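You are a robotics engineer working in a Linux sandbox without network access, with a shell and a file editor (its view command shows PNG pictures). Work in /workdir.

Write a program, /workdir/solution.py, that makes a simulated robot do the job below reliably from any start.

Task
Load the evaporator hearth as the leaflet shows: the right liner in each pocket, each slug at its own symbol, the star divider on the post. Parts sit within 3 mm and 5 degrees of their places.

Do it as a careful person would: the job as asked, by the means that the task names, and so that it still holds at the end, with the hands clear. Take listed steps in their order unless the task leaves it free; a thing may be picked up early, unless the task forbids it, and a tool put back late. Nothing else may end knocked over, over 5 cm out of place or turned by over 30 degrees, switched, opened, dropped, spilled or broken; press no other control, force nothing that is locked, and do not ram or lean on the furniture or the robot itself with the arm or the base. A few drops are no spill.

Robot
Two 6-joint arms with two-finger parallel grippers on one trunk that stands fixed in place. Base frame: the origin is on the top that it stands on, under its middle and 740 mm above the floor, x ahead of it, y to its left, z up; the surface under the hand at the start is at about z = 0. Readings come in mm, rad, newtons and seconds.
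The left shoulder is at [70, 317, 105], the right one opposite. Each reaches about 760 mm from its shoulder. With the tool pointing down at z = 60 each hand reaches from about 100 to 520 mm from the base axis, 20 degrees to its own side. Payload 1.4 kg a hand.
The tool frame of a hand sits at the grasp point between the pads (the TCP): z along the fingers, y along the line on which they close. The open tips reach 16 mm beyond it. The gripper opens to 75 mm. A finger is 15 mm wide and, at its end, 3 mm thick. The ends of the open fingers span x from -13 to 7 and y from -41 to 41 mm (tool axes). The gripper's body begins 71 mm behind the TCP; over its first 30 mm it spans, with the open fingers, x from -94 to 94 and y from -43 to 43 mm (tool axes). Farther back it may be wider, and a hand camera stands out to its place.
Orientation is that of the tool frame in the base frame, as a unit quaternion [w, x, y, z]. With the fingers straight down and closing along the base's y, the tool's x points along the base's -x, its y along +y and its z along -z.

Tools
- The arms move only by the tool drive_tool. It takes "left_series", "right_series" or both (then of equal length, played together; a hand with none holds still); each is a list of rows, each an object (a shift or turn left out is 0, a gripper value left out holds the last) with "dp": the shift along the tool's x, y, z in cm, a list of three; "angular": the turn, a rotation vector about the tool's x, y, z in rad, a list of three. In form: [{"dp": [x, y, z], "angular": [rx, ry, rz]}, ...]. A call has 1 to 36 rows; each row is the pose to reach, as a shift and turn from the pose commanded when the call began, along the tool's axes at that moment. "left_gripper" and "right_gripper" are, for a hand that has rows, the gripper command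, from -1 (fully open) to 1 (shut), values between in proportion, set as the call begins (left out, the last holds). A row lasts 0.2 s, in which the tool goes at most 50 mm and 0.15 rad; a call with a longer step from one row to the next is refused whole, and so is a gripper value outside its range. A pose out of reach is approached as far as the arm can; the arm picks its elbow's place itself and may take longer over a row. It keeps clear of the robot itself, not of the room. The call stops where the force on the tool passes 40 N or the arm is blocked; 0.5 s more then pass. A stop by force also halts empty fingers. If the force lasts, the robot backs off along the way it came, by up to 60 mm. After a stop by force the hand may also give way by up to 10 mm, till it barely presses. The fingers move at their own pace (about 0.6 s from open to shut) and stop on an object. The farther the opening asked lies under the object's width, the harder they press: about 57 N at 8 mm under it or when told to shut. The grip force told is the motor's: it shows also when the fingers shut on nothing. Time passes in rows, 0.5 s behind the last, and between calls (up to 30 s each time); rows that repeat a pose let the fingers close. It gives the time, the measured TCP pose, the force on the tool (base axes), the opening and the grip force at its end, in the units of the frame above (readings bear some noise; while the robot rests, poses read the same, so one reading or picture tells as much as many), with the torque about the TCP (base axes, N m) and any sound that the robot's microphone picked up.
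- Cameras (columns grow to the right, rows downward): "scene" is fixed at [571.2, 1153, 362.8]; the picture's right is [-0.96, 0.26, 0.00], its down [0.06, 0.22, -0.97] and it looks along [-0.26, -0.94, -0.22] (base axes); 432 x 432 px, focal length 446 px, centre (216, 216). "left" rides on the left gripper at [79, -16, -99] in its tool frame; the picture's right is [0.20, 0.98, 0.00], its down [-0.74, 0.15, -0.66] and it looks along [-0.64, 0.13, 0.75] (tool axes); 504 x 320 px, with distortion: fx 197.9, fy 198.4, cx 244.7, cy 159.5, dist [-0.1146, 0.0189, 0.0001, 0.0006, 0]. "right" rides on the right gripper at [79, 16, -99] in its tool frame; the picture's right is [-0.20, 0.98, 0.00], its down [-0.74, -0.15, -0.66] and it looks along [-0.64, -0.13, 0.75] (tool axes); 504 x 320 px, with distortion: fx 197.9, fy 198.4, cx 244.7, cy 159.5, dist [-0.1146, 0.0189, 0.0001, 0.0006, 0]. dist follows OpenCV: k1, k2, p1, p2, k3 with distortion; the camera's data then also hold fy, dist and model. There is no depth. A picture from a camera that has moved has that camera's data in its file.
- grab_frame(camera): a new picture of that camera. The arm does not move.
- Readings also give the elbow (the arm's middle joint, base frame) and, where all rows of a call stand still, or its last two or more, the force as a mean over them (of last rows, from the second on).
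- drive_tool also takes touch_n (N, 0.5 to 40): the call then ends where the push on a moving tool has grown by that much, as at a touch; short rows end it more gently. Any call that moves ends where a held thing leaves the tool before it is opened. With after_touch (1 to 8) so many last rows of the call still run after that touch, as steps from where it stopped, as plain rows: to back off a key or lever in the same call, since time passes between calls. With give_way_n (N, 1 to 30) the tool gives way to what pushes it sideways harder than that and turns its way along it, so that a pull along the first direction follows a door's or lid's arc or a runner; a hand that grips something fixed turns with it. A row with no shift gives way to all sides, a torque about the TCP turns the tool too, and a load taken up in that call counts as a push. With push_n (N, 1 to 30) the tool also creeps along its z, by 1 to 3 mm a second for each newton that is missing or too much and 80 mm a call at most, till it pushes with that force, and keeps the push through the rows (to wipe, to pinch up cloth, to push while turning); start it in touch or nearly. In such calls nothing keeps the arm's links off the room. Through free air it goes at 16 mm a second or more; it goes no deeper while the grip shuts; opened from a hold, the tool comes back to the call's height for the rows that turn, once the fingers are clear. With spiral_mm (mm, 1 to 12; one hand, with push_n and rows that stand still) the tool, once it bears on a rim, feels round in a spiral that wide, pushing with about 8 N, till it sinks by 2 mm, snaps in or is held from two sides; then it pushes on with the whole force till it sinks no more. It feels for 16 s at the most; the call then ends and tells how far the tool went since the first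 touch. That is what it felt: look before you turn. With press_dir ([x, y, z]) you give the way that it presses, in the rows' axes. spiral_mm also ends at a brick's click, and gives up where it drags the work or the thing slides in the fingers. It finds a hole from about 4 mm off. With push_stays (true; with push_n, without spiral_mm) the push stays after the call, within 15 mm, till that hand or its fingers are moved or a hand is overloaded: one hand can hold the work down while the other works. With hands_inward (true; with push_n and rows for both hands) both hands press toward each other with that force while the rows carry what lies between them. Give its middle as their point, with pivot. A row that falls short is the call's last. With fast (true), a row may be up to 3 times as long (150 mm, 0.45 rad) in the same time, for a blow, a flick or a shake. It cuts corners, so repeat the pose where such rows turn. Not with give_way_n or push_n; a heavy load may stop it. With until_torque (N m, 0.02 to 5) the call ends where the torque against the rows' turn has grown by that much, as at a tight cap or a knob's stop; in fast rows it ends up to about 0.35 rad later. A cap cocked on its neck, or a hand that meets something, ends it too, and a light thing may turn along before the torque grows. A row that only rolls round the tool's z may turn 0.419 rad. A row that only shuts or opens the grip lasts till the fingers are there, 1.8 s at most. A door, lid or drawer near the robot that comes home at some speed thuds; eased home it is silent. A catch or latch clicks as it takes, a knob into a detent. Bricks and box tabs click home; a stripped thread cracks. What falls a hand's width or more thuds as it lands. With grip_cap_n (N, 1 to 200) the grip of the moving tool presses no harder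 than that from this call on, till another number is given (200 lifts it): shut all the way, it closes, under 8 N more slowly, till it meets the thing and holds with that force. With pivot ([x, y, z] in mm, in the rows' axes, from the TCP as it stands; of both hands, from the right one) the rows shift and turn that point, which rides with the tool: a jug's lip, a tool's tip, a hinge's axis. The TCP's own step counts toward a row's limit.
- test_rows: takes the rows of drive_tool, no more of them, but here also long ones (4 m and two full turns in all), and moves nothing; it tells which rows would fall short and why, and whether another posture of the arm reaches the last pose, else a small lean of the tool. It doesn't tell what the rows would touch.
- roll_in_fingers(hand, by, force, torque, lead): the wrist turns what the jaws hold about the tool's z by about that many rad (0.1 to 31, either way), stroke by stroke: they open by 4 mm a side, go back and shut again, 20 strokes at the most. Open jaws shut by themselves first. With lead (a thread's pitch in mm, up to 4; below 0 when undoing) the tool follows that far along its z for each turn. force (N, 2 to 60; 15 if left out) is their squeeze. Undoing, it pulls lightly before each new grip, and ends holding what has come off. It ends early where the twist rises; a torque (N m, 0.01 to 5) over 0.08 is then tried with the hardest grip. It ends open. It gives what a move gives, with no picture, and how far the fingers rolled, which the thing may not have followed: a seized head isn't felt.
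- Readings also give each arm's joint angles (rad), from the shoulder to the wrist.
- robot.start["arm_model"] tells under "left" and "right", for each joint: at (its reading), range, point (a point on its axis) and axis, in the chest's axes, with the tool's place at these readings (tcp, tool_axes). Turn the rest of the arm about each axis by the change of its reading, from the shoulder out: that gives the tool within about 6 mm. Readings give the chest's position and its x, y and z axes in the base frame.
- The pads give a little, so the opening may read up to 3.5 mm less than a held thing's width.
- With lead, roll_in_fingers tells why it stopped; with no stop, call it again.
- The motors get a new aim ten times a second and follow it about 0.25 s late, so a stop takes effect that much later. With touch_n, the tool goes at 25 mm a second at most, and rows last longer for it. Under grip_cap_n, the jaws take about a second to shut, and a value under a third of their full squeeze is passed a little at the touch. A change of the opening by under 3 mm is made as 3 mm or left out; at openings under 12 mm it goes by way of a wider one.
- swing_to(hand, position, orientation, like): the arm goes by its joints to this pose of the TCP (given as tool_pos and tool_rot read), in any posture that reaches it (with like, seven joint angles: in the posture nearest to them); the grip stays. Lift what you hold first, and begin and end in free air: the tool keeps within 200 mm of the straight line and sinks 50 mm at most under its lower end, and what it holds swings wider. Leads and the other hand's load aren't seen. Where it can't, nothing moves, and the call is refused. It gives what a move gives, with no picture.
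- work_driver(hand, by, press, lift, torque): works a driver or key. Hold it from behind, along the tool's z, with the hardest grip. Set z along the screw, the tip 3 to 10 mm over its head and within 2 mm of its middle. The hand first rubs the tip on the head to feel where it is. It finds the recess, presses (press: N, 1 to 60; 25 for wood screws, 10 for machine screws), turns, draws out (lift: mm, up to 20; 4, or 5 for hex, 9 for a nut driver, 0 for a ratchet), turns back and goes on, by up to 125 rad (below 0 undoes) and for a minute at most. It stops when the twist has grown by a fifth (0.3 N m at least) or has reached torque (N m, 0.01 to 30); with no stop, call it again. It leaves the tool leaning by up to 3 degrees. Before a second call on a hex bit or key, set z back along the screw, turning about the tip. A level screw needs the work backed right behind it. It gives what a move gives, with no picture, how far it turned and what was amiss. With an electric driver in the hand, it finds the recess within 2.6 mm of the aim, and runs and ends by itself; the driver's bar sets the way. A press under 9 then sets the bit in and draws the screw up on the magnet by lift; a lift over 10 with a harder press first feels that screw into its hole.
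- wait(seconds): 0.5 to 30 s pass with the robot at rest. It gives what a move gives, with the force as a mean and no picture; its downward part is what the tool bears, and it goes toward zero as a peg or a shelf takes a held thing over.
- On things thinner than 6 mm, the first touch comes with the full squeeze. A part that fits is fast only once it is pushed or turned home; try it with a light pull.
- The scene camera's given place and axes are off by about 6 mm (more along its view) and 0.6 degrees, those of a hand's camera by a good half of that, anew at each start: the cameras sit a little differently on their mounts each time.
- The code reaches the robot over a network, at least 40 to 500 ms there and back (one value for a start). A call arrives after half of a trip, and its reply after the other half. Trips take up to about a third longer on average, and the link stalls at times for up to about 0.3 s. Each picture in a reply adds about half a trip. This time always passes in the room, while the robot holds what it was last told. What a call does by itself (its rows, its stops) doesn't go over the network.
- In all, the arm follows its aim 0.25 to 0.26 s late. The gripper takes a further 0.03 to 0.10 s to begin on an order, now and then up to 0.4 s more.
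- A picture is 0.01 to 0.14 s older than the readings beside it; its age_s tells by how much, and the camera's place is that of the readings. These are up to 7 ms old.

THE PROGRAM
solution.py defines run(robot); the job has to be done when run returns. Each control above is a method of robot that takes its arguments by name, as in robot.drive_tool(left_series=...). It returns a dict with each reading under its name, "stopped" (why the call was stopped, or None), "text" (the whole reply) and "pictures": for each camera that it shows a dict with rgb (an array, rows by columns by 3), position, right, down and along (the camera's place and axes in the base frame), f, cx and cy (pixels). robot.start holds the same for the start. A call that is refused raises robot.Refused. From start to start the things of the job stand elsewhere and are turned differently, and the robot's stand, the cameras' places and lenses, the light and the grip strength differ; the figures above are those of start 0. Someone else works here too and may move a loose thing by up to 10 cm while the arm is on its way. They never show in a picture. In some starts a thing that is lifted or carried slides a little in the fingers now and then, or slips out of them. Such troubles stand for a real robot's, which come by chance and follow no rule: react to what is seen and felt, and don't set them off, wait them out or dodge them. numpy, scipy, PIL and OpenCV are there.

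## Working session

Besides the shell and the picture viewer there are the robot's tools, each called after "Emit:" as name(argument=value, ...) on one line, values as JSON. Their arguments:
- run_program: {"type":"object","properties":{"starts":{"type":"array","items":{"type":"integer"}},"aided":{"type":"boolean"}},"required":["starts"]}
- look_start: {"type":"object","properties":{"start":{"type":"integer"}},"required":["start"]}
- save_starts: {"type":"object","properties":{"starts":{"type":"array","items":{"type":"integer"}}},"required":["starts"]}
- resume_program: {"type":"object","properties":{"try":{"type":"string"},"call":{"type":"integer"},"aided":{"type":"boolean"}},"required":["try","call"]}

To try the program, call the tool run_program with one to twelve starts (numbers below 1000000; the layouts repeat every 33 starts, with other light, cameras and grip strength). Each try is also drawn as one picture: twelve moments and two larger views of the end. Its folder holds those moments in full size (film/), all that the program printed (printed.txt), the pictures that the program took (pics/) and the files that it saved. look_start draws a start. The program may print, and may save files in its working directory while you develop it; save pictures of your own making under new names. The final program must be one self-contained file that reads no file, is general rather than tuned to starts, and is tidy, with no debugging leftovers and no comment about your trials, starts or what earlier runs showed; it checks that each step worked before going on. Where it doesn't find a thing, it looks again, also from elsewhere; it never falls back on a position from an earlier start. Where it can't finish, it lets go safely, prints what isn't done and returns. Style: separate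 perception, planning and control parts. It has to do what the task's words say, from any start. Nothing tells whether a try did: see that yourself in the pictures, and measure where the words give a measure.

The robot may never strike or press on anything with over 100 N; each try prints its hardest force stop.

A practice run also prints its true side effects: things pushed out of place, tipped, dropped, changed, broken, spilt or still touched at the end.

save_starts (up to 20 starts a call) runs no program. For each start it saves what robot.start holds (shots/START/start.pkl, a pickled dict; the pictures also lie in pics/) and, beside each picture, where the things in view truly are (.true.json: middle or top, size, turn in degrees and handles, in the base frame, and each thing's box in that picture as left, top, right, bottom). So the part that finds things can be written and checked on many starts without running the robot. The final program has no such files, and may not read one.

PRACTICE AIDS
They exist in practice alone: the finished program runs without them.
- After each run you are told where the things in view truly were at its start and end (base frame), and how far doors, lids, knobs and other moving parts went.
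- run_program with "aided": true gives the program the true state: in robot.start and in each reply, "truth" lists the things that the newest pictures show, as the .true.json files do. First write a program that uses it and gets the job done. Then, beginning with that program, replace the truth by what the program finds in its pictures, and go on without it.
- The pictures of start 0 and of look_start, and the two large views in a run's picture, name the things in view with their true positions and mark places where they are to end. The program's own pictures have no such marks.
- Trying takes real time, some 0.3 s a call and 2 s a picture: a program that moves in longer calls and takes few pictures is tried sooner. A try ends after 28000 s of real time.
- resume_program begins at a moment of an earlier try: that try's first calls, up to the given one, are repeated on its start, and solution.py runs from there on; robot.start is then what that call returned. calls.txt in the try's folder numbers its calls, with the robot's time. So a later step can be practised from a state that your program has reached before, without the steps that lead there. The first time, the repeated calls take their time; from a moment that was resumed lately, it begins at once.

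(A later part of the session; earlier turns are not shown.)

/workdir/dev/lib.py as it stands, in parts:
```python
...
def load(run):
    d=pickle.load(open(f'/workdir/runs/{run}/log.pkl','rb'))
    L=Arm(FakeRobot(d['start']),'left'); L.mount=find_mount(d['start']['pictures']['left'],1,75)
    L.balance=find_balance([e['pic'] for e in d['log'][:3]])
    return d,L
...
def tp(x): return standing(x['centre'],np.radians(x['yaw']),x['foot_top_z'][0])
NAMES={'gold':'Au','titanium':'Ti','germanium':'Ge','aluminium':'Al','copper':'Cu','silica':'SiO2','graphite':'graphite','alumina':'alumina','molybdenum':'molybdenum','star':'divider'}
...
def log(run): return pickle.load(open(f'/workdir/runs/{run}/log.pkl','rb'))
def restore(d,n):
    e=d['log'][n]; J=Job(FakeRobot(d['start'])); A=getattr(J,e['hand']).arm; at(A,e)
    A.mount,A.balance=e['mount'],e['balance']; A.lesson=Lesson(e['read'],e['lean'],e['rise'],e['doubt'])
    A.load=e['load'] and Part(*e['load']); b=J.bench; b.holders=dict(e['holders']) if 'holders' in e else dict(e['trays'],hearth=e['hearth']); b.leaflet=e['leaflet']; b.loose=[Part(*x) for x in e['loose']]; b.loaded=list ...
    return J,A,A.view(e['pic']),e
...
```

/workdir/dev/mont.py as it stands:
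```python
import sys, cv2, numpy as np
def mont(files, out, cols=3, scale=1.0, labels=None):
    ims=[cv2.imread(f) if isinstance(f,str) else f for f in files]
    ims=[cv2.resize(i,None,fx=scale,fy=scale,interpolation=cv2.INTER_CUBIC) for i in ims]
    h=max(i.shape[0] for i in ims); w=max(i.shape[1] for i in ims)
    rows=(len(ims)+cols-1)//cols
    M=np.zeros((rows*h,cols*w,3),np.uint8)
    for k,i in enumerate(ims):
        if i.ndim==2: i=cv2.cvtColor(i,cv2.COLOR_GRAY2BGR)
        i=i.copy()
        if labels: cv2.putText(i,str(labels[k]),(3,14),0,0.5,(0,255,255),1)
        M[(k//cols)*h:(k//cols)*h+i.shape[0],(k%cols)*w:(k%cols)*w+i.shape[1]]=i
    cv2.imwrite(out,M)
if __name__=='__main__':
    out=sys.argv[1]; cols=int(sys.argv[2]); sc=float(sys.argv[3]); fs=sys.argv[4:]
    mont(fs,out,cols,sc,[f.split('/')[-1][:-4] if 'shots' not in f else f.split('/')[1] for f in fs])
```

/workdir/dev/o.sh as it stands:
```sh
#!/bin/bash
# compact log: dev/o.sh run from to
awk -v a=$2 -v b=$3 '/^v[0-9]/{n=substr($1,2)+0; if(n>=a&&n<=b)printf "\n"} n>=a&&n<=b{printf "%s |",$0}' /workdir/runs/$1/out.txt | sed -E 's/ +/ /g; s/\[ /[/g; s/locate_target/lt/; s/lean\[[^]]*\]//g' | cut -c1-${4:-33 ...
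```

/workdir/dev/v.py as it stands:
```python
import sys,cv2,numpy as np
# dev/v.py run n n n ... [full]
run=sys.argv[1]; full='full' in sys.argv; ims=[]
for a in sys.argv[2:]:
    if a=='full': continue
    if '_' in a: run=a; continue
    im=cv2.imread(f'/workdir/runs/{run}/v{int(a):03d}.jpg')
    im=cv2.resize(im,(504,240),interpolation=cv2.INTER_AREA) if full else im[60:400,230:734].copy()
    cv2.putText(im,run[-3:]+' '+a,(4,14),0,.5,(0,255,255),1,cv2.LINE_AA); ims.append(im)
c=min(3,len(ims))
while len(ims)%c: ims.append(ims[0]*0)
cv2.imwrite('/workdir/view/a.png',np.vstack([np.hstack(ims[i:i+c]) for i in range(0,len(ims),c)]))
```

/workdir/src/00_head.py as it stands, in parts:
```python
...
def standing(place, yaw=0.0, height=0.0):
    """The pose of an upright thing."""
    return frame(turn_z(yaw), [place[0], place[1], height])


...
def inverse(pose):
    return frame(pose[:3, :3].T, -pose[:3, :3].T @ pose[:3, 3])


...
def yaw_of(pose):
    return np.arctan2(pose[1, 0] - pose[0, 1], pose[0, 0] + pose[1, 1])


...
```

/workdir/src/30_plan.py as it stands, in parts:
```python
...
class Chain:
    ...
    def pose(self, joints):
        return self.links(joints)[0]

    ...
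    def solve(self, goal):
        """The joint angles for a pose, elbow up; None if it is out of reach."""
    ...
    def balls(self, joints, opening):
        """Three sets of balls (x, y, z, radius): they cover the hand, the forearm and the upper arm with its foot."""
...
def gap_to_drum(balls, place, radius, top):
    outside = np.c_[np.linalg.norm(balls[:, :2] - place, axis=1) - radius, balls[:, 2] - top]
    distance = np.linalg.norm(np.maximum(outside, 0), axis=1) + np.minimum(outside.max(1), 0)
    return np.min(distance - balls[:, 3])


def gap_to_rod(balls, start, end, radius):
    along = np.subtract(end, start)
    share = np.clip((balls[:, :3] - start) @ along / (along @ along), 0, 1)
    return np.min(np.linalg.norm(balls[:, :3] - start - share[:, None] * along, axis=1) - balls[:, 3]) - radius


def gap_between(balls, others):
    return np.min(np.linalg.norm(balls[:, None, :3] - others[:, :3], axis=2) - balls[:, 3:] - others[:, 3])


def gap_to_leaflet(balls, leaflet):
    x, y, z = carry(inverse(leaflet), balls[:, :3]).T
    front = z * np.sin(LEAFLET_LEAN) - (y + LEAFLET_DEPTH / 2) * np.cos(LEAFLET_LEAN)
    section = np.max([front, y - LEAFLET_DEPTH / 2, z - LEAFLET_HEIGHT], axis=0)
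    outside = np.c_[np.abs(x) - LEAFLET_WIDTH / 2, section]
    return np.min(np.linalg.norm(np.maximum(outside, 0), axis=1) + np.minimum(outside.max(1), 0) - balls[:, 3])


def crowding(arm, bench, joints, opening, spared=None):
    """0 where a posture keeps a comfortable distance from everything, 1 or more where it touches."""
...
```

Emit:
run_program(starts=[6,52], aided=true)

```text
start 6: the program ran to its end; ended at 385 s after 166 calls; force stops 0; side effects: none; picture: runs/020_start6/film.png
truly, at the start (base frame, mm): molybdenum liner middle [262.0, 481.0, 16.0], turned -80.0 degrees; gold slug middle [164.0, -36.0, 16.0], turned -75.0 degrees; graphite liner middle [181.0, 537.0, 16.0], turned -80.0 degrees; titanium slug middle [114.0, 36.0, 16.0], turned -111.0 degrees; alumina liner middle [206.0, 400.0, 16.0], turned -80.0 degrees; germanium slug middle [185.0, 87.0, 16.0], turned -93.0 degrees; graphite liner middle [274.0, 412.0, 16.0], turned -80.0 degrees; aluminium slug middle [103.0, -25.0, 16.0], turned -102.0 degrees; molybdenum liner middle [193.0, 468.0, 16.0], turned -80.0 degrees; copper slug middle [124.0, 97.0, 16.0], turned -120.0 degrees; graphite liner middle [250.0, 550.0, 16.0], turned -80.0 degrees; silica slug middle [175.0, 25.0, 16.0], turned -84.0 degrees; star divider middle [385.0, -154.0, 23.0], turned 14.0 degrees; leaflet middle [542.0, 243.0, 133.0], turned -86.0 degrees; liner tray middle [228.0, 475.0, 6.0], turned -80.0 degrees; slug tray middle [144.0, 31.0, 6.0], turned -100.0 degrees
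truly, at the end (base frame, mm): molybdenum liner middle [254.0, 473.0, 22.0], turned -56.0 degrees; gold slug middle [162.0, -40.0, 16.0], turned -74.0 degrees; graphite liner middle [174.0, 527.0, 22.0], turned -107.0 degrees; titanium slug middle [110.0, 44.0, 18.0], turned -131.0 degrees; alumina liner middle [206.0, 400.0, 16.0], turned -80.0 degrees; germanium slug middle [185.0, 87.0, 16.0], turned -93.0 degrees; graphite liner middle [272.0, 425.0, 22.0], turned -65.0 degrees; aluminium slug middle [99.0, -13.0, 18.0], turned -135.0 degrees; molybdenum liner middle [193.0, 468.0, 16.0], turned -80.0 degrees; copper slug middle [110.0, 102.0, 18.0], turned -116.0 degrees; graphite liner middle [250.0, 564.0, 22.0], turned -77.0 degrees; silica slug middle [173.0, 24.0, 16.0], turned -76.0 degrees; star divider middle [385.0, -154.0, 23.0], turned 14.0 degrees; slug tray middle [144.0, 31.0, 6.0], turned -100.0 degrees

start 52: the program ran to its end; ended at 472 s after 208 calls; force stops 0; side effects: none; picture: runs/020_start52/film.png
truly, at the start (base frame, mm): molybdenum liner middle [314.0, 546.0, 16.0], turned -87.0 degrees; gold slug middle [181.0, 5.0, 16.0], turned -91.0 degrees; graphite liner middle [241.0, 613.0, 16.0], turned -87.0 degrees; titanium slug middle [152.0, 88.0, 16.0], turned -127.0 degrees; alumina liner middle [247.0, 473.0, 16.0], turned -87.0 degrees; germanium slug middle [235.0, 117.0, 16.0], turned -109.0 degrees; graphite liner middle [317.0, 476.0, 16.0], turned -87.0 degrees; aluminium slug middle [125.0, 32.0, 16.0], turned -118.0 degrees; molybdenum liner middle [244.0, 543.0, 16.0], turned -87.0 degrees; copper slug middle [179.0, 144.0, 16.0], turned -136.0 degrees; graphite liner middle [310.0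, 616.0, 16.0], turned -87.0 degrees; silica slug middle [208.0, 61.0, 16.0], turned -100.0 degrees; star divider middle [479.0, -32.0, 23.0], turned -70.0 degrees; liner tray middle [279.0, 544.0, 6.0], turned -87.0 degrees; glove box middle [515.0, -600.0, 35.0], turned -86.0 degrees; leaflet middle [498.0, 337.0, 133.0], turned -92.0 degrees
truly, at the end (base frame, mm): molybdenum liner middle [292.0, 527.0, 16.0], turned -39.0 degrees; gold slug middle [173.0, 14.0, 18.0], turned -44.0 degrees; graphite liner middle [254.0, 623.0, 22.0], turned -122.0 degrees; titanium slug middle [151.0, 101.0, 18.0], turned -110.0 degrees; alumina liner middle [238.0, 480.0, 22.0], turned -76.0 degrees; germanium slug middle [242.0, 111.0, 18.0], turned -109.0 degrees; graphite liner middle [314.0, 458.0, 22.0], turned -87.0 degrees; aluminium slug middle [121.0, 45.0, 18.0], turned -155.0 degrees; molybdenum liner middle [240.0, 552.0, 22.0], turned -49.0 degrees; copper slug middle [181.0, 135.0, 18.0], turned -104.0 degrees; graphite liner middle [305.0, 607.0, 22.0], turned -87.0 degrees; silica slug middle [201.0, 79.0, 18.0], turned -108.0 degrees; star divider middle [479.0, -32.0, 23.0], turned -70.0 degrees; slug tray middle [180.0, 74.0, 6.0], turned -116.0 degrees; leaflet middle [512.0, 338.0, 133.0], turned -95.0 degrees
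```

```bash
cd /workdir && cat > /tmp/t.py <<'EOF'
exec(open('/workdir/dev/lib.py').read())
for r in ('018_start39','018_start2','019_start55','020_start52','016_start59'):
    d=log(r); S={}; lf=None
    for n,e in enumerate(d['log']):
        for x in e['truth']:
            if x['name']=='leaflet' and x['centre']!=lf: lf=x['centre']; print(' leaflet',n,e['tag'],lf)
            if x['name'].split()[0] in NAMES and not e['load'] and x['centre'][2] not in (16,53,57,23,79): S[str((x['name'][:4],x['centre'][2],x['foot_top_z']))]=n
    print(r,S,[n for n,e in enumerate(d['log']) if '_dev' in e['tag']])
print([x for x in d['log'][72]['truth'] if 'gold' in x['name']])
EOF
python3 /tmp/t.py; grep -B2 -A1 -m3 '!!' runs/018_start2/out.txt | cut -c1-420
```

```text
 leaflet 0 read_hearth/look_at [542.0, 243.0, 133.0]
018_start39 {"('grap', 59.0, [36.0, 82.0])": 61, "('grap', 59.0, [37.0, 81.0])": 61, "('alum', 59.0, [37.0, 81.0])": 61, "('moly', 59.0, [37.0, 81.0])": 61, "('tita', 18.0, [-4.0, 40.0])": 61, "('gold', 18.0, [-5.0, 41.0])": 61, "('alum', 18.0, [-2.0, 39.0])": 61, "('copp', 18.0, [0.0, 36.0])": 61, "('sili', 18.0, [-2.0, 38.0])": 61} [7, 13, 19, 25, 31, 37, 38, 39, 40, 41, 58, 59, 60, 61]
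 leaflet 0 read_hearth/look_at [572.0, 18.0, 133.0]
018_start2 {"('grap', 59.0, [37.0, 81.0])": 45, "('grap', 59.0, [35.0, 83.0])": 45, "('grap', 59.0, [35.0, 82.0])": 45, "('moly', 68.0, [56.0, 79.0])": 45} [7, 13, 19, 25, 31, 37, 38, 39, 40, 41]
 leaflet 0 read_hearth/look_at [617.0, 35.0, 133.0]
019_start55 {"('copp', 68.0, [46.0, 90.0])": 90, "('sili', 76.0, [64.0, 88.0])": 90} [9, 17, 25, 33, 41, 49, 56, 62, 68, 74, 80, 86, 87, 88, 89, 90]
 leaflet 0 read_hearth/look_at [498.0, 337.0, 133.0]
 leaflet 3 pick/locate [504.0, 338.0, 133.0]
 leaflet 4 pick/locate [512.0, 338.0, 133.0]
020_start52 {"('grap', 21.0, [-8.0, 50.0])": 7, "('grap', 22.0, [-5.0, 48.0])": 46, "('grap', 22.0, [-7.0, 50.0])": 46, "('grap', 22.0, [-1.0, 44.0])": 46, "('alum', 22.0, [-4.0, 47.0])": 46, "('moly', 21.0, [-4.0, 46.0])": 18, "('moly', 22.0, [-4.0, 47.0])": 46, "('germ', 18.0, [0.0, 36.0])": 46, "('tita', 18.0, [-4.0, 40.0])": 46, "('gold', 18.0, [-4.0, 40.0])": 35, "('gold', 18.0, [-5.0, 41.0])": 46, "('alum', 18.0, [-5.0, 42.0])": 46, "('copp', 18.0, [-5.0, 42.0])": 46, "('sili', 18.0, [0.0, 36.0])": 46} [20, 21, 22, 23, 43, 44, 45, 46]
 leaflet 0 read_hearth/look_at [536.0, -32.0, 133.0]
016_start59 {"('gold', 64.0, [46.0, 83.0])": 117, "('star', 27.0, [4.0, 50.0])": 111} []
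[{'name': 'gold slug', 'centre': [261.0, 164.0, 64.0], 'size': [30.0, 30.0, 24.0], 'yaw': -74.0, 'tilt': 20, 'foot_top_z': [46.0, 83.0]}]
    cup 0.8 [0.8 0.4]
   TROUBLE the left arm stopped short: out of reach
   !! 312.1 [202.6 172.9  76.7] 60.2 ["left hand out of reach, approached as far as the arm can: row 8 (row 8: the arm would meet the robot's body; short by 6.0 mm and 0.0 rad)", "left joints allow a turn about the tool's z of: [1.396, 0.0]"]
   TROUBLE the left arm stopped short: out of reach
   !! 313.1 [202.6 173.1  76.6] 60.2 ["left hand out of reach, approached as far as the arm can: row 1 (row 1: the arm would meet the robot's body; short by 7.0 mm and 0.0 rad)", "left joints allow a turn about the tool's z of: [1.396, 0.0]"]
   TROUBLE the left arm stopped short: out of reach
   !! 314.0 [202.6 173.1  76.6] 60.2 ["left hand out of reach, approached as far as the arm can: row 1 (row 1: the arm would meet the robot's body; short by 8.0 mm and 0.017 rad)", "left joints allow a turn about the tool's z of: [1.396, 0.0]"]
   TROUBLE the left arm stopped short: out of reach
```

```bash
cd /workdir && cat > /tmp/t.py <<'EOF'
exec(open('/workdir/dev/lib.py').read())
for r,n in (('018_start39',41),('018_start39',61),('018_start2',41),('019_start55',90),('020_start52',23)):
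    print(r,[(x['name'][:4],x.get('tilt'),x['centre'][2]) for x in log(r)['log'][n]['truth'] if 'tilt' in x])
d=log('020_start52')
for n in (2,3,4):
    J,A,v,e=restore(d,n); T=standing((498,337),np.radians(-92))
    B=A.chain.balls(e['joints'],58); W=np.vstack(B[:2])
    g=[gap_to_leaflet(W[i:i+1],T) for i in range(len(W))]; i=int(np.argmin(g))
    print(n,'bel',J.bench.leaflet[:2,3],np.degrees(yaw_of(J.bench.leaflet)),'gap bel',gap_to_leaflet(W,J.bench.leaflet),'true',g[i],i,len(B[0]),W[i],[x for x in e['truth'] if x['name']=='leaflet'])
d=log('018_start2'); J,A,v,e=restore(d,len(d['log'])-1); B=A.chain.balls(e['joints'],58); print(e['joints'],gap_between(B[0],B[2]),gap_between(B[1][:1],B[2]),crowding(A,J.bench,e['joints'],58))
EOF
python3 /tmp/t.py; dev/o.sh 020_start52 1 5 200; dev/o.sh 018_start2 44 45 200;  python3 dev/v.py 020_start52 2 3 4 full
```

```text
018_start39 [('moly', 0, 53.0), ('gold', 0, 16.0), ('grap', 30, 59.0), ('tita', 0, 16.0), ('alum', 30, 59.0), ('germ', 0, 16.0), ('grap', 0, 53.0), ('alum', 0, 16.0), ('moly', 28, 59.0), ('copp', 0, 16.0), ('grap', 31, 59.0), ('sili', 0, 16.0), ('star', 0, 23.0), ('leaf', 0, 133.0), ('line', 0, 6.0), ('slug', 0, 6.0)]
018_start39 [('moly', 0, 53.0), ('gold', 79, 18.0), ('grap', 30, 59.0), ('tita', 79, 18.0), ('alum', 30, 59.0), ('germ', 0, 16.0), ('grap', 0, 53.0), ('alum', 79, 18.0), ('moly', 28, 59.0), ('copp', 79, 18.0), ('grap', 31, 59.0), ('sili', 79, 18.0), ('star', 0, 23.0), ('slug', 0, 6.0), ('leaf', 0, 133.0)]
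018_start2 [('moly', 0, 68.0), ('gold', 0, 16.0), ('grap', 30, 59.0), ('tita', 0, 16.0), ('alum', 0, 53.0), ('germ', 0, 16.0), ('grap', 30, 59.0), ('alum', 0, 16.0), ('moly', 0, 68.0), ('copp', 0, 16.0), ('grap', 31, 59.0), ('sili', 0, 16.0), ('star', 0, 23.0), ('glov', 0, 35.0), ('leaf', 0, 133.0), ('slug', 0, 6.0)]
019_start55 [('moly', 0, 53.0), ('gold', 0, 57.0), ('grap', 0, 53.0), ('tita', 0, 57.0), ('alum', 0, 53.0), ('germ', 0, 57.0), ('grap', 0, 53.0), ('alum', 0, 57.0), ('moly', 0, 53.0), ('copp', 37, 68.0), ('grap', 0, 53.0), ('sili', 0, 76.0), ('star', 0, 23.0), ('glov', 0, 35.0), ('leaf', 0, 133.0), ('slug', 0, 6.0)]
020_start52 [('moly', 180, 16.0), ('gold', 0, 16.0), ('grap', 75, 22.0), ('tita', 0, 16.0), ('alum', 75, 22.0), ('germ', 0, 16.0), ('grap', 75, 22.0), ('alum', 0, 16.0), ('moly', 75, 22.0), ('copp', 0, 16.0), ('grap', 75, 22.0), ('sili', 0, 16.0), ('star', 0, 23.0), ('line', 0, 6.0), ('wipe', 0, 23.0), ('leaf', 0, 133.0)]
2 bel [507.02 308.3 ] -95.53859201959794 gap bel 30.140090195120138 true 10.022490980626664 26 26 [451.1  515.57 204.71  44.  ] [{'name': 'leaflet', 'centre': [498.0, 337.0, 133.0], 'size': [420.0, 193.0, 265.0], 'yaw': -92.0, 'tilt': 0, 'foot_top_z': [0.0, 265.0]}]
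3 bel [507.02 308.3 ] -95.53859201959794 gap bel 15.233520884735086 true -5.2937993001162695 26 26 [455.6  522.73 179.25  44.  ] [{'name': 'leaflet', 'centre': [504.0, 338.0, 133.0], 'size': [420.0, 193.0, 265.0], 'yaw': -94.0, 'tilt': 0, 'foot_top_z': [0.0, 265.0]}]
4 bel [507.02 308.3 ] -95.53859201959794 gap bel 5.7270719240030985 true -14.87742664369705 26 26 [456.17 524.1  159.12  44.  ] [{'name': 'leaflet', 'centre': [512.0, 338.0, 133.0], 'size': [420.0, 193.0, 265.0], 'yaw': -95.0, 'tilt': 0, 'foot_top_z': [0.0, 265.0]}]
[ 0.89  0.28  2.    1.19  1.65 -0.34] 53.79075200388644 216.90962778388746 0.3202784096862995

v1 t44 scan/look_at [259. 529.4 200.3] tilt 12 roll -1 open 75.0 F [-3.2 -4.7 -5. ] | level q0.70 s0.70 d[-14.6 -0. ]  rise -4.4 | stock [('graphite', 304, 480), ('graphite', 308, 620), ('graphite', 2
v2 t51 pick/locate [310.6 481.9 72.6] tilt -20 roll -28 open 58.0 F [-6.2 -3.1 -1. ] | level q0.77 s0.85 d[6.8 0.7]  rise 2.3 | cup 0.77 [0.2 0.3] |
v3 t55 pick/locate [317.4 484.7 51.7] tilt -20 roll -27 open 58.0 F [-1.1 -0.8 2.4] | level q0.76 s0.79 d[0. 1.5]  rise 2.9 | cup 0.67 [-0.1 -0.1] |
v4 t64 pick/locate [318.1 484.9 32.6] tilt -20 roll -28 open 36.4 F [-4.9 -3. 0.7] | level q0.75 s0.75 d[0.1 0. ]  rise 2.6 | cup 0.58 [-0.1 0.5] |
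v5 t91 pick/locate [242.9 627.7 73.6] tilt -6 roll 51 open 57.4 F [2.7 4. 2.1] | level q0.73 s0.51 d[-18.8 -3.2]  rise -4.2 | cup 0.69 [0.1 -0.3] |


v44 t293 pick/locate [206.6 162.4 49.3] tilt -20 roll -28 open 49.6 F [-0.6 -0.4 2. ] | level q0.82 s0.80 d[-0.1 -0.4]  rise 1.1 | cup 0.87 [0.4 -0.4] |
v45 t298 pick/locate [207.6 161.8 32.9] tilt -20 roll -28 open 29.4 F [-1.3 0.1 3.3] | level q0.76 s0.72 d[-0.2 -0. ]  rise 1.1 | cup 0.8 [0.8 0.4] | TROUBLE the left arm stopped short: out of reach |
```

View /workdir/runs/020_start52/film.png

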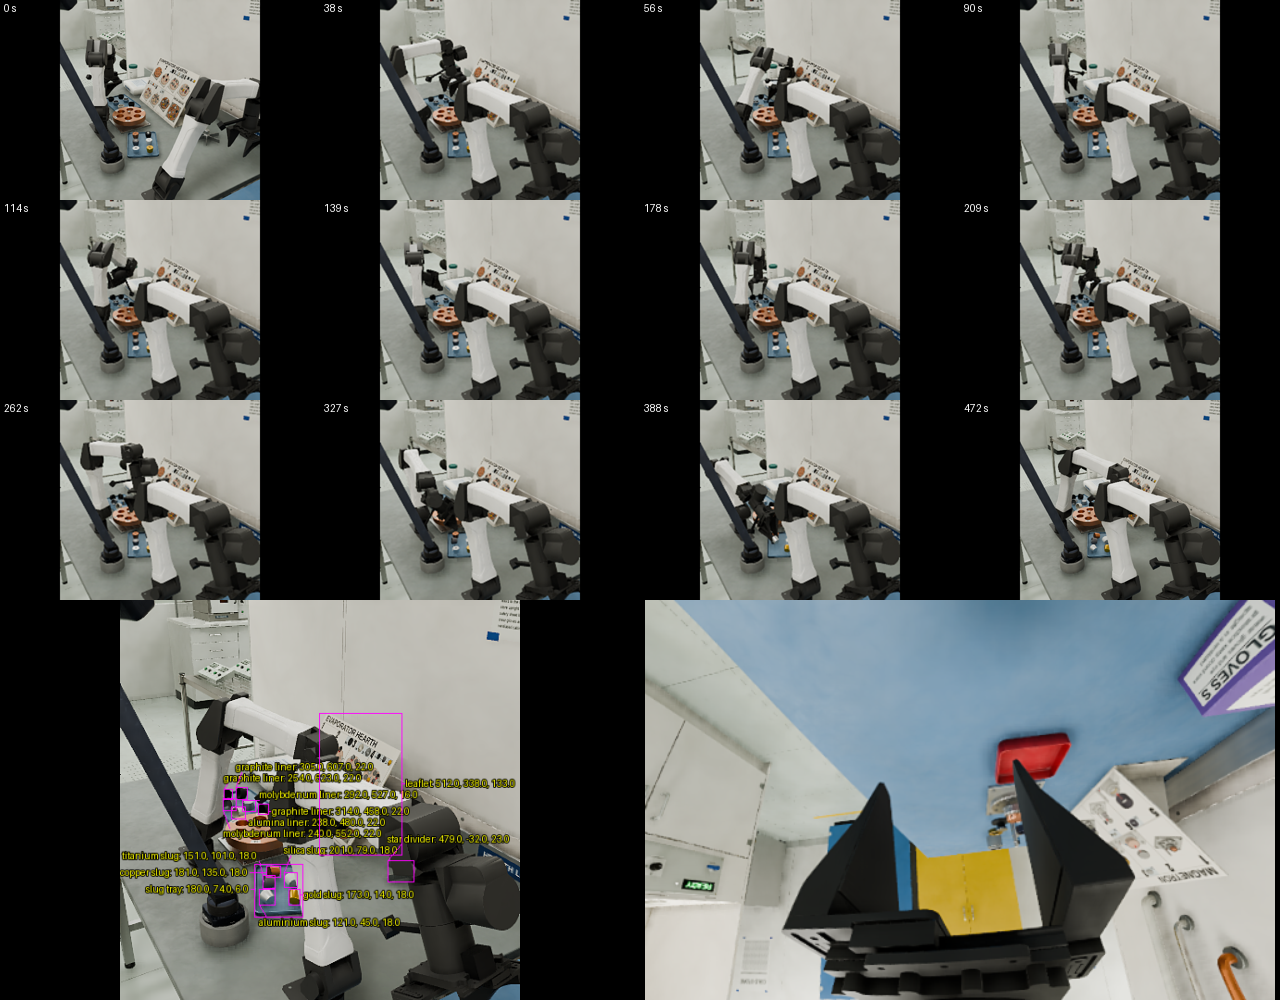

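```bash
cd /workdir && cat > /tmp/t.py <<'EOF'
exec(open('/workdir/dev/lib.py').read())
out=[]
for f in sorted(glob.glob('/workdir/runs/01[6-9]*/log.pkl')+glob.glob('/workdir/runs/02*/log.pkl')):
    d=pickle.load(open(f,'rb')); e=d['log'][0]; T=tp([x for q in d['log'] for x in q['truth'] if x['name']=='leaflet'][0]); M=inverse(T)@e['leaflet']
    out.append('%s %.0f %.0f %.0f'%(f.split('/')[-2][9:],*M[:2,3],np.degrees(yaw_of(M))))
print(' | '.join(out))
d=log('018_start2'); J,A,v,e=restore(d,len(d['log'])-1)
for m in d['moves'][-3:]:
    j=m['got']; h,f,u=A.chain.balls(j,60); W=np.vstack([h,f]); print(j,A.chain.pose(j)[:3,3],gap_between(h,u),gap_between(f[:2],u),gap_to_drum(W,(0,0),55,75),gap_to_rod(W,(0,0,90),(-130,0,600),36))
p=A.chain.pose(j); p[:3,3]=[202.6,172.9,75.7]; j=A.chain.solve(p);h,f,u=A.chain.balls(j,60); W=np.vstack([h,f]); print(j,gap_between(h,u),gap_between(f[:2],u),gap_to_drum(W,(0,0),55,75),gap_to_rod(W,(0,0,90),(-130,0,600),36),A.chain.low,A.chain.high)
EOF
python3 /tmp/t.py; python3 dev/v.py 018_start39 37 39 41 61 019_start55 80 90 020_start52 23 46 018_start2 41
```

```text
44 20 11 0 | 52 26 10 -3 | 58 7 7 0 | 59 -32 -3 1 | 100 11 17 -3 | 101 17 8 -4 | 103 3 10 -2 | 104 -6 -2 -2 | 105 -2 8 1 | 106 -10 15 -0 | 107 4 -6 -6 | 2 20 8 -4 | 39 -3 8 -1 | 3 10 -1 -6 | 55 -12 1 2 | 52 28 10 -4 | 6 -3 6 0
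[ 0.89  0.23  1.94  1.29  1.64 -0.34] [208.61 159.21  59.47] 52.83406323240057 164.17172618367061 140.83190294234052 157.70304089009863
[ 0.28 -0.78  2.67  0.71  0.89 -0.75] [203.59 172.75  67.52] 9.494893827945063 79.49066104710232 166.07722183869524 182.75460708744995
[ 0.28 -0.76  2.76  0.59  0.88 -0.75] [203.85 172.57  42.78] 3.629816212119394 60.884134440066475 163.43242027914206 182.26146697671703
[ 0.28 -0.79  2.64  0.75  0.88 -0.75] 5.274062572891182 85.32557397606314 167.33361588439104 183.1346571696104 [-2.58 -1.54  0.03 -1.54  0.03 -2.06] [3.02 2.06 3.05 1.54 3.11 2.06]
```

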